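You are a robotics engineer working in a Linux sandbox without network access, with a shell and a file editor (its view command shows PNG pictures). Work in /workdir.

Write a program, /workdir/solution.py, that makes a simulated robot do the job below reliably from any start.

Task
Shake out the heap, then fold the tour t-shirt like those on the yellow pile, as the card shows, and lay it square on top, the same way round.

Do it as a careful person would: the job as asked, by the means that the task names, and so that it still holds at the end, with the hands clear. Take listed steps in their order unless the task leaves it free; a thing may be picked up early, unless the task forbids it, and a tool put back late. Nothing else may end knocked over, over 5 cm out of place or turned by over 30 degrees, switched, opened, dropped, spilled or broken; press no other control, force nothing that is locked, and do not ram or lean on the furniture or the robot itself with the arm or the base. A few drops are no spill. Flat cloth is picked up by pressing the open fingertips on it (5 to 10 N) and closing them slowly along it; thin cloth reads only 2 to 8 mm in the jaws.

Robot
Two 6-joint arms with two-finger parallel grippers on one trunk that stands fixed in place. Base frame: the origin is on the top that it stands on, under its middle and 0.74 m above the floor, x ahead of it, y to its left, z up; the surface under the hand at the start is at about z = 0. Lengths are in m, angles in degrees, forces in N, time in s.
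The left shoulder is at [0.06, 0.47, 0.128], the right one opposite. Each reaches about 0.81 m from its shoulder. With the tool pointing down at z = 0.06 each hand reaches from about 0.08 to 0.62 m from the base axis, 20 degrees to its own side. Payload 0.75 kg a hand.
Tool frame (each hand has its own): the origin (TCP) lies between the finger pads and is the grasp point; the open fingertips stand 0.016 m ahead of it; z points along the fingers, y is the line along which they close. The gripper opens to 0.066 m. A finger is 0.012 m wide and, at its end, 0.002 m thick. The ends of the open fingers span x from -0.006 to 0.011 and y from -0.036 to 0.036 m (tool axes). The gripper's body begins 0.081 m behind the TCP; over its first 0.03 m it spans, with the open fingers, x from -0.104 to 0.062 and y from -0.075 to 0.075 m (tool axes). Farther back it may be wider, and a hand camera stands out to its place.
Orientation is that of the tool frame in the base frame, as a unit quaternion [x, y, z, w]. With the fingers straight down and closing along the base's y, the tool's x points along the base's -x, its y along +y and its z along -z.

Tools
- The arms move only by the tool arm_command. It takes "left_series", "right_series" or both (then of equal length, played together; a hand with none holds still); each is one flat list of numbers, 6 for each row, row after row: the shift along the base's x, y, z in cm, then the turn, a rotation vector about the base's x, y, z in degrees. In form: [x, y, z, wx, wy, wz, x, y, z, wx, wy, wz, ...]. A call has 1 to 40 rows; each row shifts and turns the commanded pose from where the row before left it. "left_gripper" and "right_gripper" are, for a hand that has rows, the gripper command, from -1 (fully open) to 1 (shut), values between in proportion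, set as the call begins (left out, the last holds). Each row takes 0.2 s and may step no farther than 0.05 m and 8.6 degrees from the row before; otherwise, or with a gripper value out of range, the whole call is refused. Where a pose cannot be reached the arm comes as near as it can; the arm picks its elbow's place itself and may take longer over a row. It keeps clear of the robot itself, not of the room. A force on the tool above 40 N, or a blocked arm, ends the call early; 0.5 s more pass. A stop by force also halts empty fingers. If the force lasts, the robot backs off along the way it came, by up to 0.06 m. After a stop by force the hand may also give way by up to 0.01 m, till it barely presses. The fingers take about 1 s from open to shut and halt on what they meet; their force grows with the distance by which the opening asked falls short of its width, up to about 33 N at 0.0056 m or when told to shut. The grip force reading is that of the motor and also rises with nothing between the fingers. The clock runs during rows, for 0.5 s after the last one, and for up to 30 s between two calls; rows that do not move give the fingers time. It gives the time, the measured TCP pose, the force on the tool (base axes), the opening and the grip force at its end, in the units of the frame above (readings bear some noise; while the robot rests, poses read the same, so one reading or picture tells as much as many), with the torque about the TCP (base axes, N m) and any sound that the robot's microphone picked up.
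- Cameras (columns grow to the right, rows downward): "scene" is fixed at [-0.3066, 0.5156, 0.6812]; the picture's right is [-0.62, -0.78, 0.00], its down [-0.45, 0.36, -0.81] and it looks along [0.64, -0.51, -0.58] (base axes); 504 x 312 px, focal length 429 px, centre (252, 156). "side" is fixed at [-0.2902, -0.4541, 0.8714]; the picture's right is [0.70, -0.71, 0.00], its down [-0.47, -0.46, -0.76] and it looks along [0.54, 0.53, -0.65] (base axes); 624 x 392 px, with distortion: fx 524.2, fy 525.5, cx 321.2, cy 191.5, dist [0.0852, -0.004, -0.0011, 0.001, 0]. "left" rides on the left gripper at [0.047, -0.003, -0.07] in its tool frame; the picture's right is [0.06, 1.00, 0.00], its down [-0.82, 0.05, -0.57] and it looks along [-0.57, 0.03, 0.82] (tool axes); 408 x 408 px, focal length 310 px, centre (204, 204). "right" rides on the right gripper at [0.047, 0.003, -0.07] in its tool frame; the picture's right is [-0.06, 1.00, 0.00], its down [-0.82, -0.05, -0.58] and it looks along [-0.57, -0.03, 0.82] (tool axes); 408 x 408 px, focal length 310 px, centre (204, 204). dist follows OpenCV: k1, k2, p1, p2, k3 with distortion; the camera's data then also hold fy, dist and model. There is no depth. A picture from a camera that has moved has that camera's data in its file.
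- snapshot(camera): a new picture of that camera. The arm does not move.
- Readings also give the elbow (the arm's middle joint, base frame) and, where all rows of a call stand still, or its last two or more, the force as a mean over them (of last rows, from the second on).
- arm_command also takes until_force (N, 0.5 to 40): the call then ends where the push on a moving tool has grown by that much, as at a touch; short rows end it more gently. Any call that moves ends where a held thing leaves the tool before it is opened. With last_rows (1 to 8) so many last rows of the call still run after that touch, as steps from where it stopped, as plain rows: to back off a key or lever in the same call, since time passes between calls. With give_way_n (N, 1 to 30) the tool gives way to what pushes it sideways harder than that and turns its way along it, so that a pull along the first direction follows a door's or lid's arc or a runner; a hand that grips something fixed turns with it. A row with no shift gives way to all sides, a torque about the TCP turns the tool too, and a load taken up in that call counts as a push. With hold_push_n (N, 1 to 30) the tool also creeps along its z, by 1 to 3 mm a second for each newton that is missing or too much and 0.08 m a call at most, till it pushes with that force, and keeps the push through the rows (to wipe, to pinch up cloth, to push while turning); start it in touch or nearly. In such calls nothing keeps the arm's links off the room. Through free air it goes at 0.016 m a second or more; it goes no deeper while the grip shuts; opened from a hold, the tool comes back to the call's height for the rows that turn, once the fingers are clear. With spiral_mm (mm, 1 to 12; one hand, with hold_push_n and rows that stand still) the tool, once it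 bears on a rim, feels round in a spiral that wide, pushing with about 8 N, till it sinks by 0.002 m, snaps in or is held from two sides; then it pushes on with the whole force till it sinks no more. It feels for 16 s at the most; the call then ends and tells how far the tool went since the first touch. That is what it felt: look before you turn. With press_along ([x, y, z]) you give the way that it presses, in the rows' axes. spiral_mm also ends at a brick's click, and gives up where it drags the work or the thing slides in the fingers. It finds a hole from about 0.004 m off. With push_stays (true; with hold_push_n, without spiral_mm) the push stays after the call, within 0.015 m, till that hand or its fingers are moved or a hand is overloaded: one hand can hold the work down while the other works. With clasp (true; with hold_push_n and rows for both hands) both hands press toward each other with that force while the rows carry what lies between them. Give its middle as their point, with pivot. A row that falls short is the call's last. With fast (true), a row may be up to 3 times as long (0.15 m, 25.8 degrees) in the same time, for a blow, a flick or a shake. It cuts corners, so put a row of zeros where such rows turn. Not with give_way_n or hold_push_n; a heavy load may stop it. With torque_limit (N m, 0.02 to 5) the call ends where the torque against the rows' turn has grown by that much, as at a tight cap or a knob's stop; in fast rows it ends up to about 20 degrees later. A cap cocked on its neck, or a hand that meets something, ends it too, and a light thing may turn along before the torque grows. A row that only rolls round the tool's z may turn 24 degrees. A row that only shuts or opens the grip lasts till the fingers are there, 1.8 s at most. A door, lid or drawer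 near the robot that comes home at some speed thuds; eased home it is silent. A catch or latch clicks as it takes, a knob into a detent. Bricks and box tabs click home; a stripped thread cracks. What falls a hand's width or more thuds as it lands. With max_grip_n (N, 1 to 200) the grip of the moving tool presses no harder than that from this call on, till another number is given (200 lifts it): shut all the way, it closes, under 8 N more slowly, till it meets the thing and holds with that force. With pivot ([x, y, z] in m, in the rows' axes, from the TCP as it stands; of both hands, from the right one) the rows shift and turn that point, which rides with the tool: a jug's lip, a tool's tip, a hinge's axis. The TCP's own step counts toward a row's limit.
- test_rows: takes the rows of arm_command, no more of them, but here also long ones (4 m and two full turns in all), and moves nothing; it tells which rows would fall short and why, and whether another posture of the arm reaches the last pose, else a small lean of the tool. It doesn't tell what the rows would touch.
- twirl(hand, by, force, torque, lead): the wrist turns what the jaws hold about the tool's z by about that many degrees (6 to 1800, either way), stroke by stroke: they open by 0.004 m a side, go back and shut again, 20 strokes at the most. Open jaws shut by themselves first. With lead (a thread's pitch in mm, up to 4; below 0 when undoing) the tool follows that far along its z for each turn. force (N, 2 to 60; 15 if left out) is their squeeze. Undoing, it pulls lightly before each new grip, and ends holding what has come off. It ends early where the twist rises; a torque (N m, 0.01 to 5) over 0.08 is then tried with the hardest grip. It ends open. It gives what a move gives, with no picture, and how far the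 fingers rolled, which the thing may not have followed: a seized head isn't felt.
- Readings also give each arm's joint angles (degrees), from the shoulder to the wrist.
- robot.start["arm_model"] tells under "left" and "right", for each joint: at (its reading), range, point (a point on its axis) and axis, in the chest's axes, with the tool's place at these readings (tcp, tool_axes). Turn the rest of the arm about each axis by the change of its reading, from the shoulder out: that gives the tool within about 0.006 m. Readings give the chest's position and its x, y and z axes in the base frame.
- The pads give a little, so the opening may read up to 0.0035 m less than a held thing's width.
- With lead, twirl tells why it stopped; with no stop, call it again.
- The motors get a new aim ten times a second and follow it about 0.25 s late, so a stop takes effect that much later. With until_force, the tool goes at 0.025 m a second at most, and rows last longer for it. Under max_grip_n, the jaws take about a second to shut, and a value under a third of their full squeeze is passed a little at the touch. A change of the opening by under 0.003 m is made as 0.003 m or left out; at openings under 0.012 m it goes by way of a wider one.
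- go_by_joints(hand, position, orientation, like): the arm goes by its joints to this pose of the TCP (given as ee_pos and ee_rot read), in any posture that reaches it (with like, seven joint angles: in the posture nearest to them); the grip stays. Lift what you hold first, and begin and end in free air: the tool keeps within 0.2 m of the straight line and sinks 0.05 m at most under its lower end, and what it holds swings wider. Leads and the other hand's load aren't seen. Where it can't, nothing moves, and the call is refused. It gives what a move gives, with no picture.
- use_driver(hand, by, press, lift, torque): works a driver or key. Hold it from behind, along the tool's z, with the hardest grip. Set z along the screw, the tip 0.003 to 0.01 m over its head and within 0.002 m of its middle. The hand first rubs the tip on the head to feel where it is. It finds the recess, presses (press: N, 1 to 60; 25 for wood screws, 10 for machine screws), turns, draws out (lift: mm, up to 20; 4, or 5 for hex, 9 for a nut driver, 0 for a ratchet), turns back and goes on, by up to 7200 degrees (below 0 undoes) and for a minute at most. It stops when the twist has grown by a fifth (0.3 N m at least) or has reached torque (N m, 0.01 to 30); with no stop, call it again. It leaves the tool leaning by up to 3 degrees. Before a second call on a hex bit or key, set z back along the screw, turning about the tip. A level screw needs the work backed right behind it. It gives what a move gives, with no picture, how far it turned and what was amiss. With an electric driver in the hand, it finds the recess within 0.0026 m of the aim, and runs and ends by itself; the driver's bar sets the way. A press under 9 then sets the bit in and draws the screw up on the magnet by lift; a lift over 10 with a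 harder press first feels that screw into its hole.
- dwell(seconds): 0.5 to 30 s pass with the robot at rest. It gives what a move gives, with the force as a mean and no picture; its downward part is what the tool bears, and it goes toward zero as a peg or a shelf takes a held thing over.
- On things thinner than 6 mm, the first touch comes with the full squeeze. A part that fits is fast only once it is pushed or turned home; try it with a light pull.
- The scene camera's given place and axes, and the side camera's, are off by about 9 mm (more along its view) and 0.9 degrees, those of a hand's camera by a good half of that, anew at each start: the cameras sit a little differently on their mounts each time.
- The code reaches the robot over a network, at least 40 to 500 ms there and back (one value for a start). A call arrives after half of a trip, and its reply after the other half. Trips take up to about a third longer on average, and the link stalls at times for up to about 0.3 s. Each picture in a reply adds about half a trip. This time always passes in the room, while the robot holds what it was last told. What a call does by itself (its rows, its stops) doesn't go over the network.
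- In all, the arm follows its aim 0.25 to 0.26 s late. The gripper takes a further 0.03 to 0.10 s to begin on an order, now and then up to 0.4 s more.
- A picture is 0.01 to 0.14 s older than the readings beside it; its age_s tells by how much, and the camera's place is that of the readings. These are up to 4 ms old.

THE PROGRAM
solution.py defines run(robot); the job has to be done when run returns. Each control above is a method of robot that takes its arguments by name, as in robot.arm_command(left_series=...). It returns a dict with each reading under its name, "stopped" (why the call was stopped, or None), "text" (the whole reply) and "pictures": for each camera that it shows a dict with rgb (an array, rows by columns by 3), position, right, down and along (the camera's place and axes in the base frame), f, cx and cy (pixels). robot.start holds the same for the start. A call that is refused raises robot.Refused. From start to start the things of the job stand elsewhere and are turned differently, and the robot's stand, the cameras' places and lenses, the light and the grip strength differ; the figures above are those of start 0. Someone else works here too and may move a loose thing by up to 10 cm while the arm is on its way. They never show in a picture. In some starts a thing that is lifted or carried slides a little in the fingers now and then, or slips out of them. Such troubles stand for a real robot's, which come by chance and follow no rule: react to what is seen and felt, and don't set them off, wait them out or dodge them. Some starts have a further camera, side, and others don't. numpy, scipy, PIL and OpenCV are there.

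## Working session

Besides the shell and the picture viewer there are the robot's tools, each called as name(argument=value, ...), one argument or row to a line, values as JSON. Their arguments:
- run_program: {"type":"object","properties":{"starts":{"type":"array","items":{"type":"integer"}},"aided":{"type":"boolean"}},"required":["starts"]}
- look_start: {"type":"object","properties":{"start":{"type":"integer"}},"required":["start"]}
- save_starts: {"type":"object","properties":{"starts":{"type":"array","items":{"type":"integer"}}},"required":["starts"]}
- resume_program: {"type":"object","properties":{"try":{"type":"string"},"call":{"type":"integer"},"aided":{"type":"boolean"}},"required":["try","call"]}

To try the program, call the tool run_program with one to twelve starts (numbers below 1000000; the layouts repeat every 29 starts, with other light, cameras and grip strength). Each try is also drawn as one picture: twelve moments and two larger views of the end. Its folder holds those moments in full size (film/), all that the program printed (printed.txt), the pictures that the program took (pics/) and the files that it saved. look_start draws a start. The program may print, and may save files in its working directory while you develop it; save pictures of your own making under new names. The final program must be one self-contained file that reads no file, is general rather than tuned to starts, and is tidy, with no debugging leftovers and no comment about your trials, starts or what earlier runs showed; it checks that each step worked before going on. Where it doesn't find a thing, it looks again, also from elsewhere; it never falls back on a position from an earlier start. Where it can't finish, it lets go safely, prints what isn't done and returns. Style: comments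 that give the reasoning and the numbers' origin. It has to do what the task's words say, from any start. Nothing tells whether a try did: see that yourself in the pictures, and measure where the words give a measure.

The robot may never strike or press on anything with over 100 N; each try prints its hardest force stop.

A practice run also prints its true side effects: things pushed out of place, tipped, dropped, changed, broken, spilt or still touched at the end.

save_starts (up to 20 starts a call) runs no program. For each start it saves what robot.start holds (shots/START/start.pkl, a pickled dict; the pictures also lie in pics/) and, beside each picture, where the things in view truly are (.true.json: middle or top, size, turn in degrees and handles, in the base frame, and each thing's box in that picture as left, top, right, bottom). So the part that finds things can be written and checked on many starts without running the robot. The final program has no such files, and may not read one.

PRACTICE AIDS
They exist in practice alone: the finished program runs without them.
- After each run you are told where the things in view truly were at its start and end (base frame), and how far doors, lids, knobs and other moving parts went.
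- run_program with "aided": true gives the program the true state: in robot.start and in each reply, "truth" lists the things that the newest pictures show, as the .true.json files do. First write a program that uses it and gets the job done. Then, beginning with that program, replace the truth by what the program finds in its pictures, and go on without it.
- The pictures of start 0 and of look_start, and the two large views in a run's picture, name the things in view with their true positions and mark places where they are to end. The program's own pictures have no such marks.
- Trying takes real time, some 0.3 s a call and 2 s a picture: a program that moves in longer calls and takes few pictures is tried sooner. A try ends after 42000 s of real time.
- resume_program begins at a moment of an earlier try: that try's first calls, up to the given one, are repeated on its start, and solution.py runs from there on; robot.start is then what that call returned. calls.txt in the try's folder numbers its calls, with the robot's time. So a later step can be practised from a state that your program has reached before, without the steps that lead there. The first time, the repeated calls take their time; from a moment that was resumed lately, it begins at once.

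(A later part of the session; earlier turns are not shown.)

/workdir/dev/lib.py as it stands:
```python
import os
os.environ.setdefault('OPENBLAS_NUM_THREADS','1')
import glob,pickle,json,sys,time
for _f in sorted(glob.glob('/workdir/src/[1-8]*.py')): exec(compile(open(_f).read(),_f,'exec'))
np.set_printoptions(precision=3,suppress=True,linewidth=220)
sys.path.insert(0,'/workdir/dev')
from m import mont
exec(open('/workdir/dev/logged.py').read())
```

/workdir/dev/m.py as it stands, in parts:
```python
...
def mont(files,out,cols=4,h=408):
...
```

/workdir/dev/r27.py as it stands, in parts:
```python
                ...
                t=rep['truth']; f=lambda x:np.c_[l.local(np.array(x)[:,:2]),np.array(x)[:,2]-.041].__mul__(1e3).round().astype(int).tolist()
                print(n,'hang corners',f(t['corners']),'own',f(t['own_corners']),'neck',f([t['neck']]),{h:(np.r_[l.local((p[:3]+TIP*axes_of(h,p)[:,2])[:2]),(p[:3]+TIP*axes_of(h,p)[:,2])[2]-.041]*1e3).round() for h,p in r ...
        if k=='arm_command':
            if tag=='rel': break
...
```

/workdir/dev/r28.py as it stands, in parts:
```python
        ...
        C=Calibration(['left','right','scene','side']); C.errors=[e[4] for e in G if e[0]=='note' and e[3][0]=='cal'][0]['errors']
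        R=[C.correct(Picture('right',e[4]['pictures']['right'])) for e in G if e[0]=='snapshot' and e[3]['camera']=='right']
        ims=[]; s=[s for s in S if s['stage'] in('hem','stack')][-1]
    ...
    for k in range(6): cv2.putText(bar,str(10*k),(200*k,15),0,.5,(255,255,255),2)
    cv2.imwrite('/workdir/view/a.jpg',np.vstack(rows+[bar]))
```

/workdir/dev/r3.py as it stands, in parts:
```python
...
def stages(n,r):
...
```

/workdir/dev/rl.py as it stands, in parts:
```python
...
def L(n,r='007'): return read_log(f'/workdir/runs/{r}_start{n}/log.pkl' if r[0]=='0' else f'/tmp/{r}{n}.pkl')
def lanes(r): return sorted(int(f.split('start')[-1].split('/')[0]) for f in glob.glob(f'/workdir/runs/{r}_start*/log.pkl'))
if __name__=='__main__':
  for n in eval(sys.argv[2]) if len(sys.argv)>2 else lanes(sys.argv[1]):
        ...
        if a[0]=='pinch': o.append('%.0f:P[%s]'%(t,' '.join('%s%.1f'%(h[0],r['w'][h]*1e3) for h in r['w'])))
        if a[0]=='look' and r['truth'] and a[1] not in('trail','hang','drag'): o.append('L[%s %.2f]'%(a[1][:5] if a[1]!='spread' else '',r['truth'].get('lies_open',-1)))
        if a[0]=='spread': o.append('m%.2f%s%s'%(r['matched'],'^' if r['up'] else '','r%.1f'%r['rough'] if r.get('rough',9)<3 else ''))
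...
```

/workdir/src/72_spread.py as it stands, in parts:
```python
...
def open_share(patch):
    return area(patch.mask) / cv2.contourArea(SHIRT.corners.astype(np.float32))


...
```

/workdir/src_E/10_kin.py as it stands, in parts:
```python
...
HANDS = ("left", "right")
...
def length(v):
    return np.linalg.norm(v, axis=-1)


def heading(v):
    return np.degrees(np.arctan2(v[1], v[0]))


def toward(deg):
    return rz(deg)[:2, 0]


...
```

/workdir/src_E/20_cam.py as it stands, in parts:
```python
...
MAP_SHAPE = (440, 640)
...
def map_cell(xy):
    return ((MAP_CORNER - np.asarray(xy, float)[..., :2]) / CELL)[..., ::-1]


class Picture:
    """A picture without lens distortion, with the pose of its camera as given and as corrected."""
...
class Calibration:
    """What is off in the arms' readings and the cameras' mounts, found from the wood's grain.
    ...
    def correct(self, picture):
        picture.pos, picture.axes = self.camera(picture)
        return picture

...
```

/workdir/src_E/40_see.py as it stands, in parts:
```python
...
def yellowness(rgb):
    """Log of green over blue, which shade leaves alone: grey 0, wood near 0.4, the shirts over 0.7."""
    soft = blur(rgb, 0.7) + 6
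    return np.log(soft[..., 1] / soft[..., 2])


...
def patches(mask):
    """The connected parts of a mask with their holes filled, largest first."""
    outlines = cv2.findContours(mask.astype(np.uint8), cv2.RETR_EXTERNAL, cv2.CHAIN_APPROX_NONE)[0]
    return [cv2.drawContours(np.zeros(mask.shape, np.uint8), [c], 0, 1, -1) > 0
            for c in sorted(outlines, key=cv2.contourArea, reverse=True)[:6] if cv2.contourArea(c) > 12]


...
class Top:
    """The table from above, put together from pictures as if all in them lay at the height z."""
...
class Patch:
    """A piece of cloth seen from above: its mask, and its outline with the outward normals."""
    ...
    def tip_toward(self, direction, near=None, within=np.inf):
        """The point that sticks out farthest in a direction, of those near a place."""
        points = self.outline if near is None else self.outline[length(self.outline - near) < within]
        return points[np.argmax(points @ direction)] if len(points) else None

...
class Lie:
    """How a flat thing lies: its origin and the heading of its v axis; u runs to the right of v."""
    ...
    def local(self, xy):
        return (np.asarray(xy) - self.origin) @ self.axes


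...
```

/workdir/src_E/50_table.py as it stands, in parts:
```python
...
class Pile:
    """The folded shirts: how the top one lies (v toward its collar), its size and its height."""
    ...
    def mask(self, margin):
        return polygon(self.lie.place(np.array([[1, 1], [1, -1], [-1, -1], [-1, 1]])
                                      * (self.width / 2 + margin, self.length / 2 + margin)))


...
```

```bash
cd /workdir/dev; cat > r29.py <<'E'
# all diagonal lays: features in the hands' frame -> /tmp/keep.pkl
from rl import *
out=[]
for r in ('010','011','021'):
    for n in lanes(r):
        G=L(n,r); C=Calibration(['left','right','scene','side']); P=[]; rel=None; last=None; prev=None
        for k,t,w,a,rep in G:
            if k=='note' and a[0]=='cal': C.errors=rep['errors']; wood=rep['wood']
            if k=='note' and a[0]=='pile': pl=rep
            if k=='arm_command': P=[]
            if k=='snapshot': P.append(C.correct(Picture(a['camera'],rep['pictures'][a['camera']])))
            if k=='note' and a[0]=='release': rel=rep
            if k=='note' and a[0]=='look':
                if last is not None and 'next' not in last and a[1]!='trail': last['next']=(a[1],rep['truth']['lies_open'],t-last['t'])
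                if a[1]=='keep':
                    T=Top([(p,yellowness(p.rgb)-wood[p.name]) for p in P],.003)
                    p=Pile.__new__(Pile); p.lie=Lie(pl['origin'],pl['way']); p.width,p.length,p.height=pl['size']
                    m=patches(T.yellow&~p.mask(.015))[0]
                    last=dict(r=r,n=n,t=t,mask=np.packbits(m),bare=np.packbits(T.bare),yellow=np.packbits(T.yellow),rgb=cv2.imencode('.jpg',T.rgb.clip(0,255).astype(np.uint8))[1],tr=rep['truth'],pose=rel['pose']); out.append(last)
pickle.dump(out,open('/tmp/keep.pkl','wb')); print(len(out))
E
python3 r29.py; cat > r30.py <<'E'
from rl import *
K=pickle.load(open('/tmp/keep.pkl','rb'))
def un(b): return np.unpackbits(b)[:MAP_SHAPE[0]*MAP_SHAPE[1]].reshape(MAP_SHAPE)>0
def get(s):
    T=Top.__new__(Top); T.bare,T.yellow=un(s['bare']),un(s['yellow']); return Patch(un(s['mask']),T)
def kind(s):
    c=np.array(s['tr']['own_corners'])[:,:2]; o=''
    for h in HANDS:
        d=length(c-s['pose'][h][:2]); o+='%d%s'%(d.argmin(),'' if d.min()<.06 else '?')
    return o
if __name__=='__main__':
  ims=[]
  for i,s in list(enumerate(K))[eval(sys.argv[1])]:
    P=get(s); l,r=(s['pose'][h][:2] for h in HANDS); F=Lie(r,heading(l-r)); span=length(l-r); u,v=F.local(P.outline).T
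    im=cv2.imdecode(s['rgb'],1)[...,::-1].copy(); q=lambda p:tuple(map_cell(p).round().astype(int).tolist())
    for j,c in enumerate(s['tr']['own_corners']+[s['tr']['neck']]): cv2.circle(im,q(c),4,[(0,0,255),(255,0,255),(255,0,0),(255,255,0),(255,255,255)][j],-1)
    cv2.line(im,q(l),q(r),(0,180,0),1); im=im[110:360,90:420].copy()
    cv2.putText(im,'%d %s %.2f>%.2f'%(i,kind(s),s['tr']['lies_open'],s.get('next',(0,0))[1]),(3,18),0,.6,(255,255,255),2); ims.append(im)
  mont(ims,'/workdir/view/a.jpg',7,205)
E
python3 r30.py "slice(0,42)"
```

```text
92
```

View /workdir/view/a.jpg

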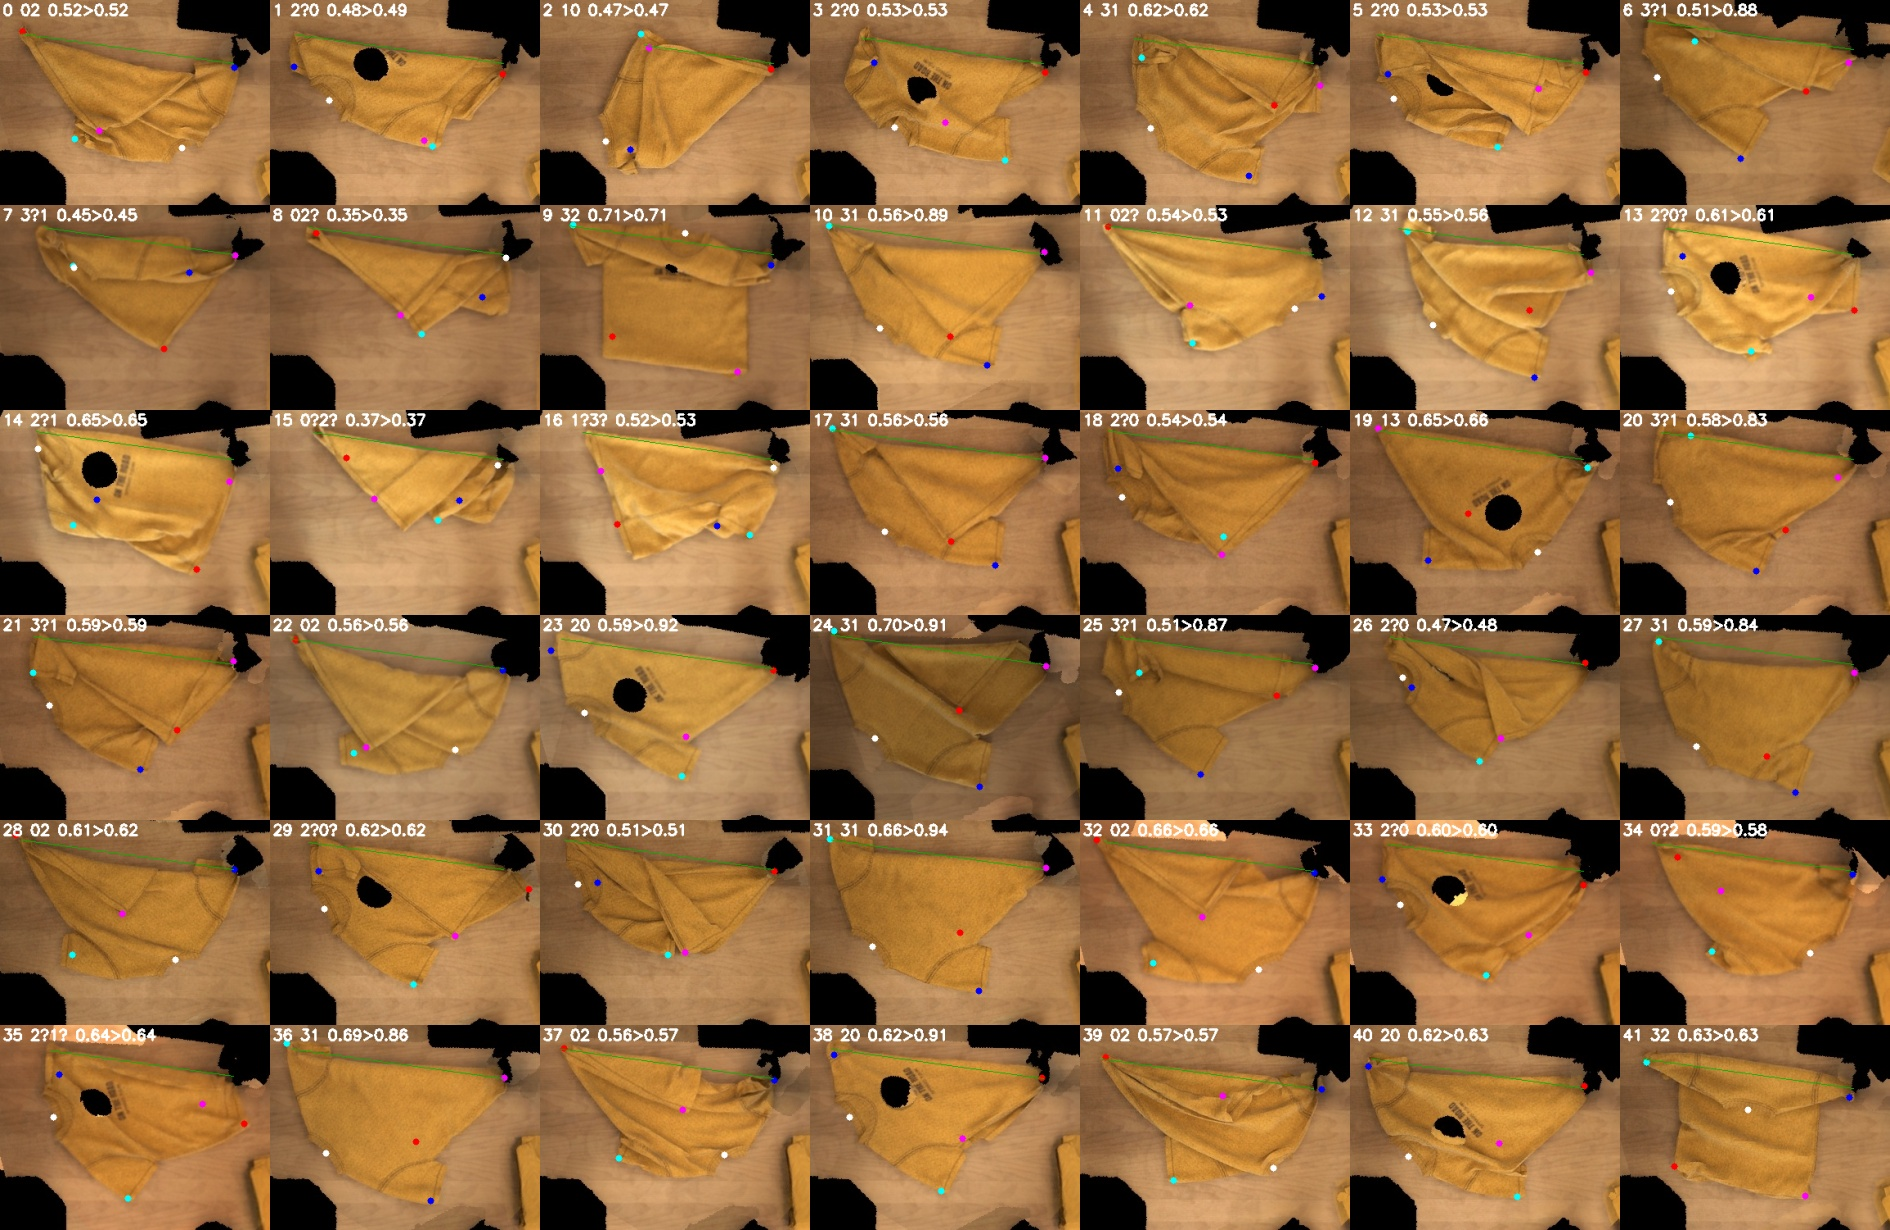

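```bash
cd /workdir/dev; python3 r30.py "slice(42,92)"
```

```text
(no output)
```

View /workdir/view/a.jpg

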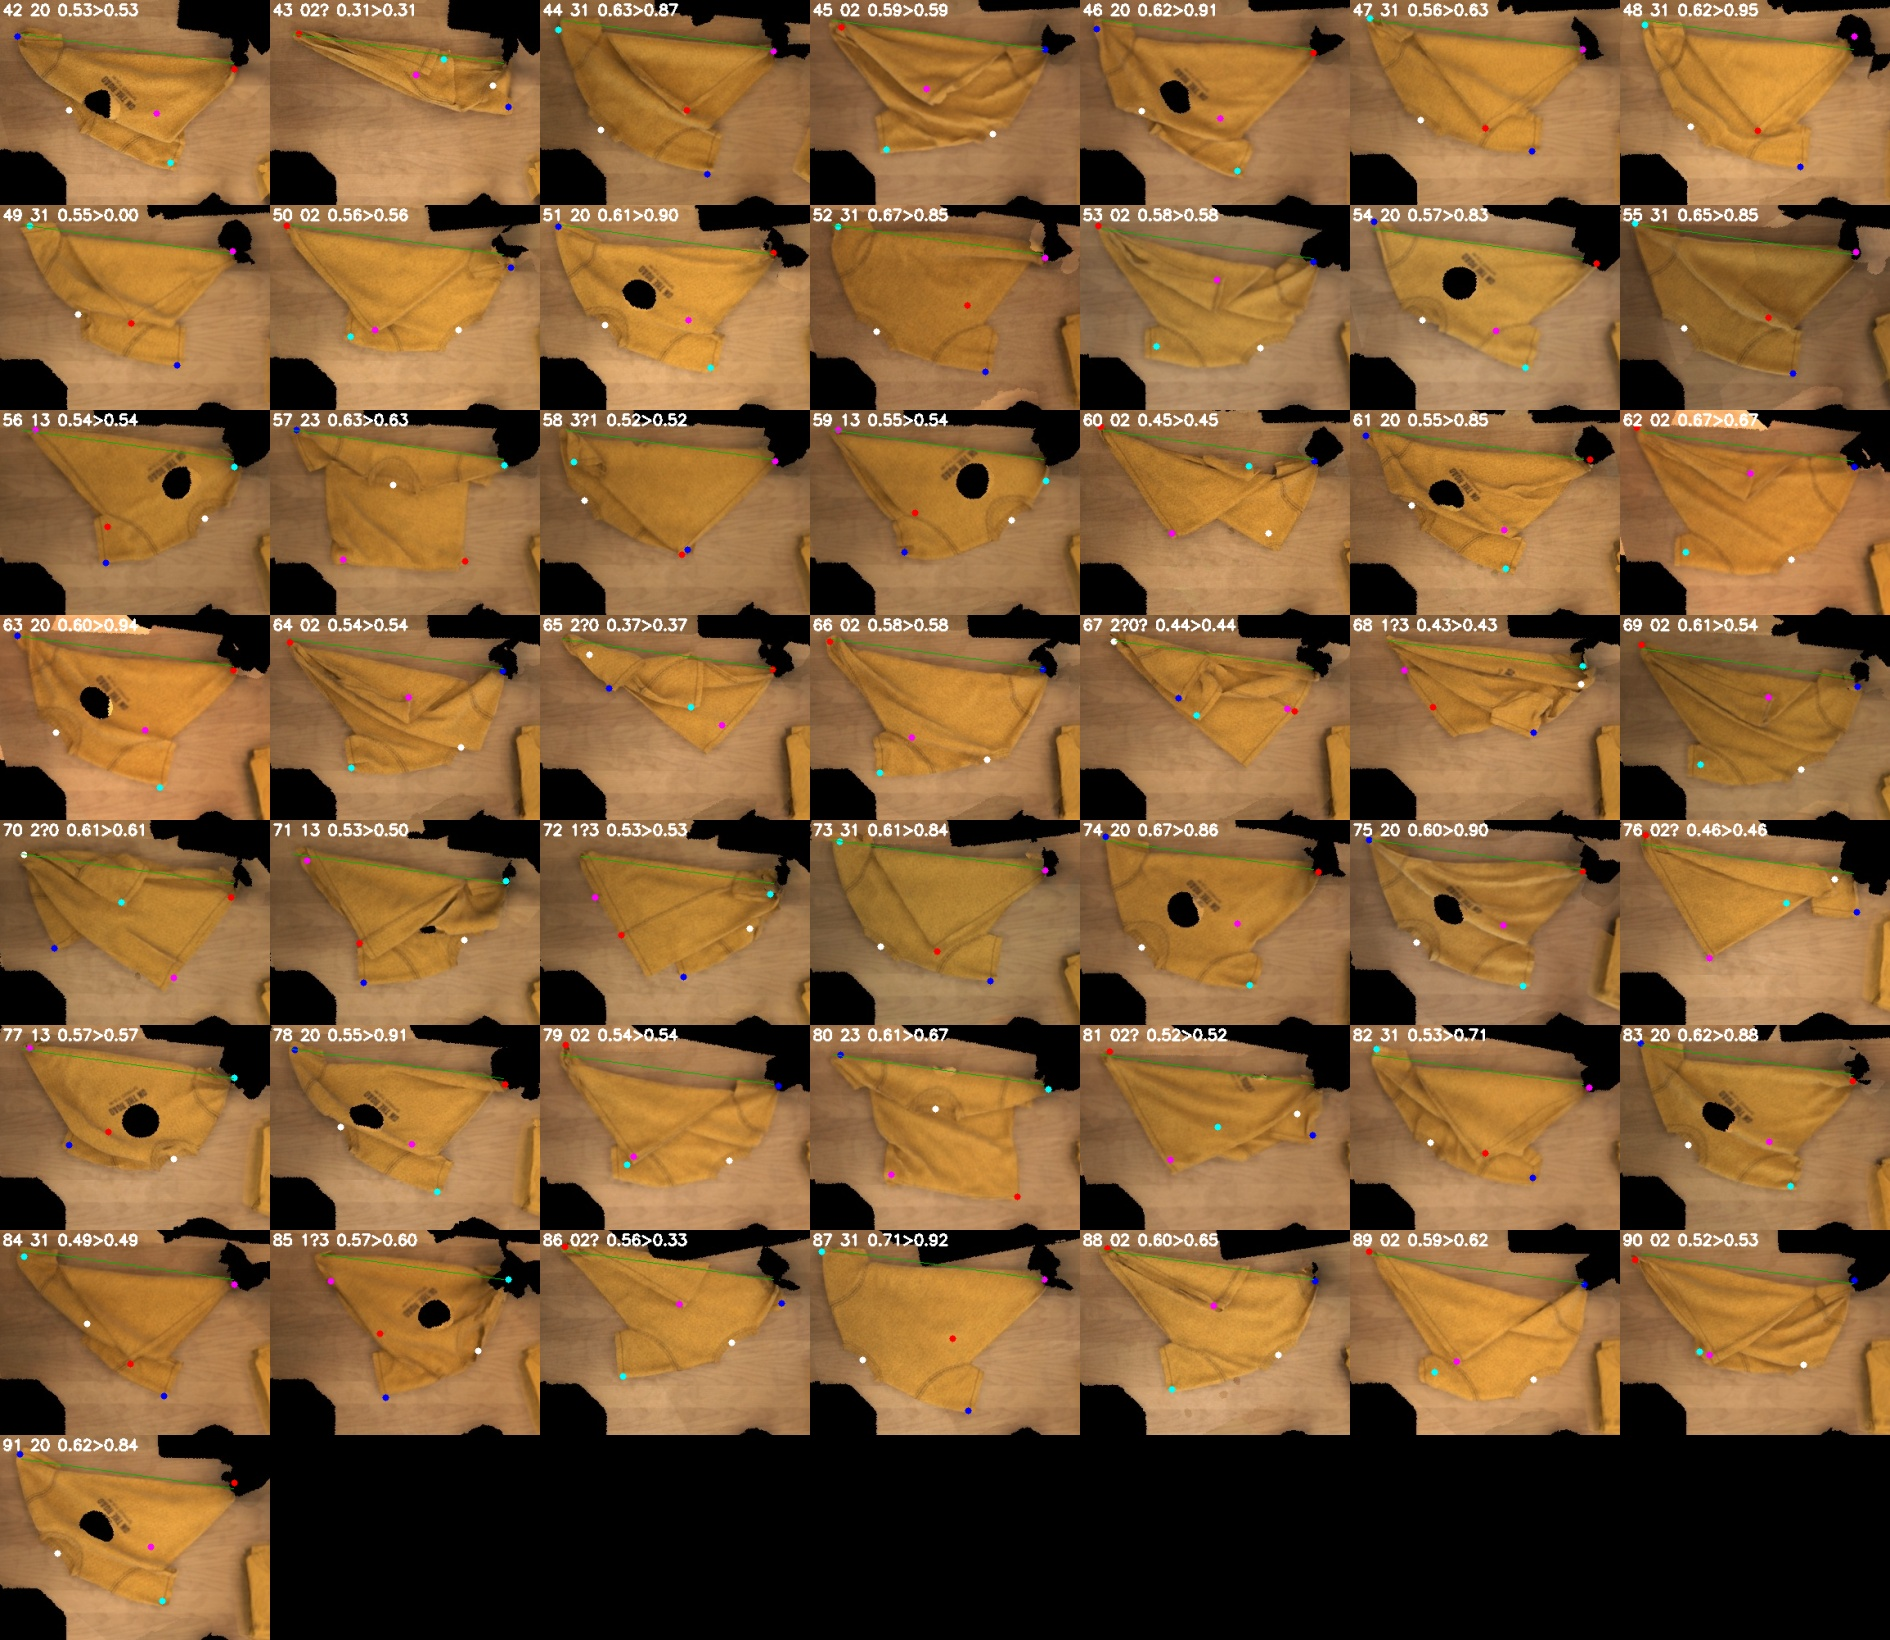

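```bash
cd /workdir/dev; cat > r31.py <<'E'
from r30 import *
rows=[]
for i,s in enumerate(K):
    P=get(s); l,r=(s['pose'][h][:2] for h in HANDS); F=Lie((l+r)/2,heading(l-r)); span=length(l-r); u,v=F.local(P.points).T; d=-u
    c=np.array(s['tr']['own_corners'])[:,:2]; k=kind(s); dist=np.array([[length(c[j]-p) for j in range(4)] for p in (l,r)])
    A=dist[1,:2].min()<.06; B=dist[0,:2].min()<.06 and dist[1,2:].min()<.1
    free=c[2:][np.argmin(F.local(c[2:])[:,0])]
    prof=[d[abs(v-x)<.01].max(initial=0) for x in (.2,.15,.1,.05,0,-.05,-.1,-.15,-.2)]
    e=[]
    for ang in (20,35,50) if not B else (-20,-35,-50):
        tip=P.tip_toward(F.axes@toward(180+ang)); e.append(length(tip-free)*1e3)
    rows.append(('A' if A else 'B' if B else 'x',i,k,span,v[d.argmax()],d.max(),prof,e,open_share(P),F.local(free)))
for x in sorted(rows,key=lambda x:(x[0],x[4])): print('%s %2d %-4s sp%3.0f v%4.0f d%3.0f'%(x[0],x[1],x[2],x[3]*1e3,x[4]*1e3,x[5]*1e3),' '.join('%3.0f'%(p*1e3) for p in x[6]),'| e',' '.join('%3.0f'%e for e in x[7]),'o%.2f'%x[8],(x[9]*1e3).round())
E
python3 r31.py
```

```text
A 14 2?1  sp486 v-181 d291 166 224 225 224 229 253 273 285 274 | e 313 316 316 o0.66 [-214.  123.]
A 48 31   sp523 v-161 d305 150 223 251 283 290 301 304 305 141 | e   8  12  12 o0.64 [-301. -173.]
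A 54 20   sp521 v-153 d286 138 190 204 225 243 261 278 286 135 | e  11  15  15 o0.58 [-283. -156.]
A 52 31   sp523 v-150 d302 179 228 257 279 290 299 301 302  99 | e   8  15  15 o0.70 [-303. -161.]
A 42 20   sp523 v-149 d275  97 146 204 228 247 260 274 275 130 | e  17  17  17 o0.54 [-261. -142.]
A 27 31   sp487 v-144 d327 174 234 271 293 304 310 316 327 139 | e   8  12  12 o0.61 [-328. -146.]
A 49 31   sp520 v-139 d290 116 165 197 264 278 287 289 289 115 | e   4  11  11 o0.57 [-287. -160.]
A 24 31   sp523 v-139 d318 179 226 274 286 300 310 316 318 139 | e   8   8   8 o0.72 [-317. -148.]
A 84 31   sp523 v-138 d302 104 137 169 228 262 283 296 302 121 | e   7  12  12 o0.50 [-305. -134.]
A 12 31   sp456 v-136 d310  69 181 233 260 285 299 308 309 120 | e   8  14  14 o0.57 [-315. -151.]
A 78 20   sp523 v-134 d299 120 150 215 251 270 284 294 298 113 | e   4   9   9 o0.55 [-296. -138.]
A 70 2?0  sp523 v-127 d280 152 216 196 197 224 245 271 260 176 | e 288 288 288 o0.64 [-216.  149.]
A 31 31   sp523 v-127 d320 193 232 288 297 311 317 319 318 113 | e   4  12  12 o0.69 [-316. -146.]
A 51 20   sp523 v-125 d308 181 216 257 279 290 302 306 306 131 | e  15  15  15 o0.63 [-295. -146.]
A 65 2?0  sp521 v-125 d227  63  95 104 131 163 192 217 211 149 | e 118 118 118 o0.36 [-122.  -74.]
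A 46 20   sp523 v-122 d333 205 212 258 283 304 321 331 288 133 | e  17  17  17 o0.63 [-320. -120.]
A 75 20   sp523 v-120 d303 164 210 248 275 288 298 302 302 129 | e   7  13  13 o0.61 [-303. -155.]
A 44 31   sp523 v-118 d317 171 234 272 285 302 312 317 313 139 | e  13  13  13 o0.66 [-323. -143.]
A 63 20   sp523 v-117 d312 178 213 264 280 294 304 309 273 132 | e   6  13  13 o0.62 [-316. -125.]
A 55 31   sp523 v-111 d312 191 228 278 288 298 308 312 310 129 | e   6   6   6 o0.68 [-308. -155.]
A 36 31   sp523 v-110 d328 211 242 284 301 316 324 328 322 129 | e   9  13  13 o0.72 [-320. -128.]
A 87 31   sp521 v-109 d346 235 262 302 319 335 342 346 314 127 | e   9   9   9 o0.75 [-343. -124.]
A 17 31   sp523 v-107 d278 136 206 231 257 264 275 278 275 264 | e   5  13  13 o0.58 [-272. -182.]
A 83 20   sp523 v-106 d303 165 204 243 283 294 301 303 296 147 | e  12  12  12 o0.64 [-292. -146.]
A  4 31   sp442 v-103 d308 164 219 265 286 302 307 308 172 123 | e  23  23  23 o0.64 [-291. -103.]
A 10 31   sp523 v-100 d291 140 216 244 263 283 289 291 290 139 | e  10  10  10 o0.58 [-287. -162.]
A  3 2?0  sp449 v -99 d253 179 211 219 240 247 253 253 249  74 | e   3   9   9 o0.54 [-246. -165.]
A 82 31   sp522 v -98 d262 107 171 204 231 249 260 262 260 104 | e  18  13   9 o0.55 [-241. -170.]
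A 61 20   sp523 v -94 d300 142 162 229 251 276 291 300 259 129 | e  20  20  20 o0.55 [-290. -110.]
A  7 3?1  sp468 v -92 d254 110 132 167 200 224 241 254 179  97 | e 298 298 298 o0.45 [-82. 149.]
A  1 2?0  sp513 v -92 d224 123 154 191 205 218 221 224 159 145 | e  15  15 117 o0.46 [-224. -111.]
A 91 20   sp523 v -88 d305 181 218 262 277 292 304 305 302 129 | e  15  15  15 o0.64 [-297. -126.]
A 73 31   sp523 v -78 d288 150 218 251 267 276 287 288 288 101 | e   2  14  14 o0.64 [-287. -172.]
A 23 20   sp523 v -76 d301 160 222 238 263 285 299 297 146 101 | e  15  15  15 o0.61 [-292.  -76.]
A 40 20   sp523 v -72 d288 192 217 264 268 283 288 287 282 132 | e   7  16  16 o0.66 [-283. -137.]
A 47 31   sp523 v -72 d273 148 210 235 257 260 272 272 269 121 | e   4  13  13 o0.58 [-264. -172.]
A 58 3?1  sp512 v -64 d259 160 205 221 242 249 258 251 170 108 | e   9  12  12 o0.55 [-248.  -80.]
A 21 3?1  sp492 v -59 d291 154 222 249 267 282 291 211 188 127 | e   7  13  13 o0.62 [-286.  -57.]
A 38 20   sp523 v -59 d309 162 222 250 275 294 309 238 168 113 | e  10  15  15 o0.64 [-306.  -53.]
A 18 2?0  sp506 v -56 d266 161 205 230 236 242 266 241 190 128 | e  49  49 104 o0.55 [-217.  -62.]
A 20 3?1  sp475 v -53 d307 161 237 270 290 301 307 200 139  92 | e  13  13  13 o0.61 [-301.  -41.]
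A 74 20   sp523 v -49 d313 179 232 286 293 305 313 311 308 147 | e   7  14  14 o0.69 [-301. -146.]
A 33 2?0  sp485 v -48 d297 133 206 242 276 289 297 239 209 152 | e  21  21 172 o0.62 [-284.  -43.]
A  5 2?0  sp509 v -41 d235 146 194 210 224 232 235 194 192 161 | e   4 107 134 o0.54 [-230.  -75.]
A 30 2?0  sp518 v -33 d244 138 184 213 234 240 243 227 219 153 | e  93 116 126 o0.51 [-243.  -34.]
A  6 3?1  sp508 v -27 d294 170 199 236 264 287 276 130 115 103 | e  11  17 280 o0.51 [-302.  -19.]
A 26 2?0  sp477 v -26 d272 107 183 220 245 265 256 201 179 126 | e   8  11 209 o0.49 [-270.  -19.]
A 25 3?1  sp478 v -11 d305 186 223 261 284 304 248 140 107  83 | e   7  15  15 o0.53 [-304.   -4.]
A  2 10   sp317 v 170 d306 291 305 285 272 210 149  93  38   0 | e  93  96 398 o0.47 [-256.  159.]
B  0 02   sp523 v -48 d265  91 142 236 252 261 265 261 258 211 | e  24  17   3 o0.53 [-235.   97.]
B 77 13   sp523 v -37 d256  92 152 242 251 254 253 244 215 198 | e  30  19  20 o0.60 [-215.  113.]
B 37 02   sp523 v -25 d274  88 133 239 255 270 272 264 255 204 | e  12  12   2 o0.57 [-244.   86.]
B 89 02   sp523 v -19 d319  92 150 290 303 316 317 309 298 240 | e  36  36  39 o0.61 [-265.   69.]
B 90 02   sp523 v -14 d249 112 155 223 246 248 248 240 239 216 | e  35  17 272 o0.54 [-216.   88.]
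B 22 02   sp523 v -12 d294  82 135 284 287 293 289 274 259 222 | e  37  40  40 o0.57 [-255.   71.]
B 79 02   sp523 v  -9 d285  99 147 271 282 285 281 263 242 195 | e  40  40  40 o0.55 [-243.   66.]
B 53 02   sp523 v  -5 d303 104 155 296 298 303 298 286 261 218 | e  37  37  37 o0.60 [-266.   88.]
B 50 02   sp523 v  -3 d273 102 139 260 269 273 267 260 253 190 | e  17  17  18 o0.58 [-249.   80.]
B 62 02   sp523 v   0 d308 121 276 302 304 308 307 298 256 229 | e  34  34  34 o0.67 [-277.  113.]
B 69 02   sp523 v   6 d297  99 155 289 295 297 290 276 260 215 | e  35  37  37 o0.62 [-260.   79.]
B 59 13   sp523 v  12 d283 102 155 193 277 283 275 254 225 175 | e  11  11  15 o0.57 [-272.   43.]
B 28 02   sp523 v  13 d305 116 168 296 303 305 298 284 251 228 | e  37  37  37 o0.63 [-262.   99.]
B 56 13   sp523 v  25 d293  56  99 143 243 290 278 264 231 200 | e  12  12  15 o0.56 [-293.   12.]
B 32 02   sp518 v  32 d302 109 162 299 301 301 298 295 266 229 | e  22  24  25 o0.67 [-275.   97.]
B 71 13   sp519 v  46 d288  72 116 155 288 283 272 255 232 140 | e   6   6  11 o0.54 [-286.   46.]
B 64 02   sp523 v  46 d300  96 143 257 300 296 287 270 251 207 | e   6   6   9 o0.55 [-290.   72.]
B 88 02   sp523 v  47 d318  80 129 167 318 307 289 268 243 208 | e  11  11  13 o0.62 [-313.   43.]
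B 39 02   sp523 v  50 d271  83 118 150 271 265 252 235 224 205 | e  10  10  12 o0.58 [-268.   46.]
B 60 02   sp523 v  55 d236  90 143 197 236 216 181 199 221 232 | e 257 257 355 o0.45 [ -38. -108.]
B 76 02?  sp523 v  61 d251  98 159 215 251 214 174 135  90 113 | e 231 231 360 o0.45 [ -94. -109.]
B 19 13   sp506 v  71 d312  95 154 311 310 304 298 291 284 219 | e  17  17  17 o0.67 [-296.   89.]
B 86 02?  sp523 v  74 d287  60 103 246 286 274 257 240 221 161 | e   8   8  10 o0.58 [-286.   70.]
B 66 02   sp523 v  88 d314  98 152 313 308 299 283 266 251 230 | e   8   8   9 o0.60 [-308.   98.]
B 45 02   sp523 v  96 d303  98 145 303 295 283 269 254 243 202 | e  14  14  16 o0.61 [-294.   85.]
x 43 02?  sp523 v-275 d122  34  51  66  82  97 111 109 119 120 | e  16  16  16 o0.30 [-102. -289.]
x  9 32   sp504 v-189 d314  88 209 305 302 304 302 301 302 314 | e 290 290 269 o0.73 [ -27. -250.]
x 80 23   sp519 v-132 d296  69 130 284 290 289 290 293 294 287 | e 282 282 282 o0.63 [ -10. -274.]
x 67 2?0? sp490 v-112 d259  59  93 132 165 197 226 257 223 147 | e 173 173 175 o0.45 [-154.   22.]
x 41 32   sp519 v -98 d286  42 249 277 270 269 282 286 282 221 | e 267 263 263 o0.65 [ -21. -252.]
x 29 2?0? sp481 v -72 d310 139 215 244 276 299 307 280 188 138 | e  13  13 358 o0.64 [-307.  -62.]
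x  8 02?  sp478 v -56 d218  57  74 111 142 174 218 193 143 146 | e   7 207 207 o0.34 [-220.  -68.]
x 16 1?3? sp471 v -55 d207  66 120 165 190 204 207 188 201 199 | e   8   7   7 o0.46 [-190. -204.]
x 15 0?2? sp469 v -13 d203  30  79 117 144 197 169 163 152 160 | e 114 126 126 o0.35 [-170.  -97.]
x 35 2?1? sp451 v -11 d332 158 238 282 309 330 302 222 203 177 | e  12  12 336 o0.65 [-330.  -11.]
x 34 0?2  sp497 v   7 d281  87 149 190 272 281 280 274 247 193 | e 184 218 314 o0.59 [-240.   66.]
x 13 2?0? sp463 v  11 d272 148 216 254 265 272 262 185 160 147 | e  46  46 270 o0.60 [-268.  -17.]
x 11 02?  sp510 v  19 d261  81 128 162 201 259 258 241 212 183 | e  62 220 330 o0.53 [-256.    7.]
x 85 1?3  sp450 v  27 d318  73 132 172 300 311 297 271 244 178 | e  50 194 220 o0.57 [-326.   19.]
x 72 1?3  sp475 v  38 d268  81 145 207 266 248 252 232 200 145 | e   5  99 197 o0.55 [-255.  -52.]
x 68 1?3  sp482 v  53 d207  61 130 178 207 193 170 178 178 112 | e  12  12  12 o0.44 [-171. -142.]
x 81 02?  sp523 v  54 d259  93 155 210 259 237 204 208 186 150 | e  99 230 230 o0.53 [-134.  -45.]
x 57 23   sp523 v 107 d310  94 218 310 304 301 297 295 286 269 | e 285 269 260 o0.65 [ -13. -264.]
```

```bash
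cd /workdir/dev; cat r25.py r28.py; python3 - <<'E'
from r5 import *
for r,N in (('021',[34,36,39,45,54,42]),('011',[1,2,4,8,11,21,23]),('010',[1,2,8,11])):
  for n in N:
    S=stages(n,r); i=[j for j,s in enumerate(S) if s['stage'].startswith('side')][0]
    print(r,n,' '.join('%s:%.0f'%(s['stage'],1e3*s['tr']['top_z']) for s in S[i-1:] if s['stage'] not in ('drag','hang','trail')))
print(S[-1]['tr'])
E
```

```text
# r25.py round "[starts]" : strip, bundle, end (top), end (scene), end (side)
from r5 import *
r=sys.argv[1]; rows=[]
def gam(im): im=im[...,::-1].astype(np.float32); return (255*(im/im.max())**.7).astype(np.uint8)
for n in eval(sys.argv[2]):
    G=L(n,r); S=stages(n,r); ims=[]; p0=[e[4] for e in G if e[0]=='note' and e[3][0]=='pile'][0]; l=Lie(p0['origin'],p0['way'])
    last=lambda tag:([s for s in S if s['stage'] in tag] or [None])[-1]
    s=last(('side1',)); c=np.array(s['tr']['centre']); ims.append(topview(s,(c[0]+.26,c[1]+.26,c[0]-.26,c[1]-.26),.0013,.008)[0])
    s=last(('hem','stack')); c=np.array(s['tr']['centre']); ims.append(topview(s,(c[0]+.16,c[1]+.16,c[0]-.16,c[1]-.16),.0008,.015)[0])
    s=last(('end',))
    if s:
        c=l.origin; im,q=topview(s,(c[0]+.16,c[1]+.16,c[0]-.16,c[1]-.16),.0008,.06)
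        w,h,_=p0['size']; cv2.polylines(im,[np.array([q(p) for p in l.place(np.array([[1,1],[1,-1],[-1,-1],[-1,1]])*(w/2,h/2))])],True,(255,255,255),1); ims.append(im)
        c=np.r_[c,.05]
        for p in s['P']:
            if p.name in('scene','side'):
                u=p.project(c); k=.17*p.lens[0,0]/length(c-p.pos); ims.append(gam(cv2.getRectSubPix(p.rgb,(int(2*k),int(2*k)),tuple(map(float,u)))))
        t=s['tr']; f=lambda x:np.c_[l.local(np.array(x)[:,:2]),np.array(x)[:,2]-.041].__mul__(1e3).round().astype(int).tolist()
        print(n,'size',np.round(p0['size'],3),'corners',f(t['corners']),'own',f(t['own_corners']),'neck',f([t['neck']]),'top',round(t['top_z']*1e3-41))
    ims=[cv2.resize(o,(400,400),interpolation=cv2.INTER_CUBIC) for o in ims]; ims+=[ims[0]*0]*(5-len(ims)); cv2.putText(ims[0],str(n),(3,18),0,.7,(255,255,255),2); rows.append(np.hstack(ims[:5]))
cv2.imwrite('/workdir/view/a.jpg',np.vstack(rows))
# r28.py round "[starts]" : height maps by plane sweep (bundle, end)
from r5 import *
def sweep(P,lie,z0,half=.15,res=.001,zs=np.arange(-.004,.07,.0015)):
    n=int(2*half/res); o=lie.place((-half,half)); du=at(lie.axes[:,0]*res,0); dv=at(-lie.axes[:,1]*res,0); sc=[]
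    gs=[np.log(p.rgb.astype(np.float32).sum(2)+10) for p in P]
    for z in zs:
        I=[p.onto(g,at(o,z0+z),du,dv,(n,n)) for p,g in zip(P,gs)]; I=[blur(i,1.2)-blur(i,5) for i in I]; I=[i/np.sqrt(blur(i*i,5)+1e-5) for i in I]
        sc.append(blur(I[0]*I[1],7))
    sc=np.array(sc); return zs[sc.argmax(0)],sc.max(0),P[0].onto(P[0].rgb,at(o,z0+.025),du,dv,(n,n))
if __name__=='__main__':
    r=sys.argv[1]; rows=[]
    for n in eval(sys.argv[2]):
        G=L(n,r); S=stages(n,r); p0=[e[4] for e in G if e[0]=='note' and e[3][0]=='pile'][0]; l=Lie(p0['origin'],p0['way'])
        C=Calibration(['left','right','scene','side']); C.errors=[e[4] for e in G if e[0]=='note' and e[3][0]=='cal'][0]['errors']
        R=[C.correct(Picture('right',e[4]['pictures']['right'])) for e in G if e[0]=='snapshot' and e[3]['camera']=='right']
        ims=[]; s=[s for s in S if s['stage'] in('hem','stack')][-1]
        for P,lie,z0 in(([p for p in s['P'] if p.name in HANDS],Lie(s['tr']['centre'][:2],270),0),(R[-2:],l,.041)):
            h,c,im=sweep(P,lie,z0); col=cv2.applyColorMap((h.clip(0,.06)/.06*255).astype(np.uint8),cv2.COLORMAP_TURBO); col[c<.35]//=4
            ims+=[im[...,::-1].astype(np.uint8),col]
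        rows.append(np.hstack(ims))
    bar=cv2.applyColorMap(np.tile(np.linspace(0,255,1200).astype(np.uint8),(20,1)),cv2.COLORMAP_TURBO)
    for k in range(6): cv2.putText(bar,str(10*k),(200*k,15),0,.5,(255,255,255),2)
    cv2.imwrite('/workdir/view/a.jpg',np.vstack(rows+[bar]))
021 34 spread:28 side-1:29 side1:31 hem:41 end:84
021 36 spread:23 side-1:40 side1:40 hem:52 end:95
021 39 spread:23 side-1:27 side1:30 hem:41 end:90
021 45 spread:16 side-1:21 side1:25 hem:45 stack:44 end:90
021 54 spread:25 side-1:34 side1:34 hem:55 stack:50 stack:50 spread:50
021 42 spread:22 side-1:27 side1:27
011 1 spread:21 side-1:36 side1:36 hem:34 stack:37 end:102
011 2 spread:16 side-1:19 side1:24 hem:45 stack:44
011 4 spread:18 side-1:20 side1:30 hem:41 stack:37
011 8 spread:29 side-1:25 side1:27 hem:46 stack:42 stack:40 end:84
011 11 spread:30 side-1:33 side1:32 hem:63 stack:61 stack:60 spread:59
011 21 spread:25 side-1:21 side1:23 hem:47 stack:47 end:108
011 23 spread:34 side-1:35 side1:34 hem:51 stack:42 stack:42 end:87
010 1 spread:23 side-1:27 side1:32 hem:44 end:108
010 2 spread:24 side-1:36 side1:28 hem:43 end:113
010 8 spread:34 side-1:30 side1:29 hem:45 end:98
010 11 spread:21 side-1:21 side1:23 hem:39 end:98
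{'name': 'tour t-shirt', 'centre': [0.151, -0.251, 0.064], 'corners': [[0.28, -0.275, 0.051], [0.23, -0.117, 0.05], [0.064, -0.176, 0.054], [0.107, -0.362, 0.043]], 'top_z': 0.098, 'own_corners': [[0.178, -0.236, 0.044], [0.233, -0.243, 0.066], [0.156, -0.203, 0.077], [0.18, -0.278, 0.047]], 'lies_open': 0.23, 'neck': [0.25, -0.186, 0.043]}
```

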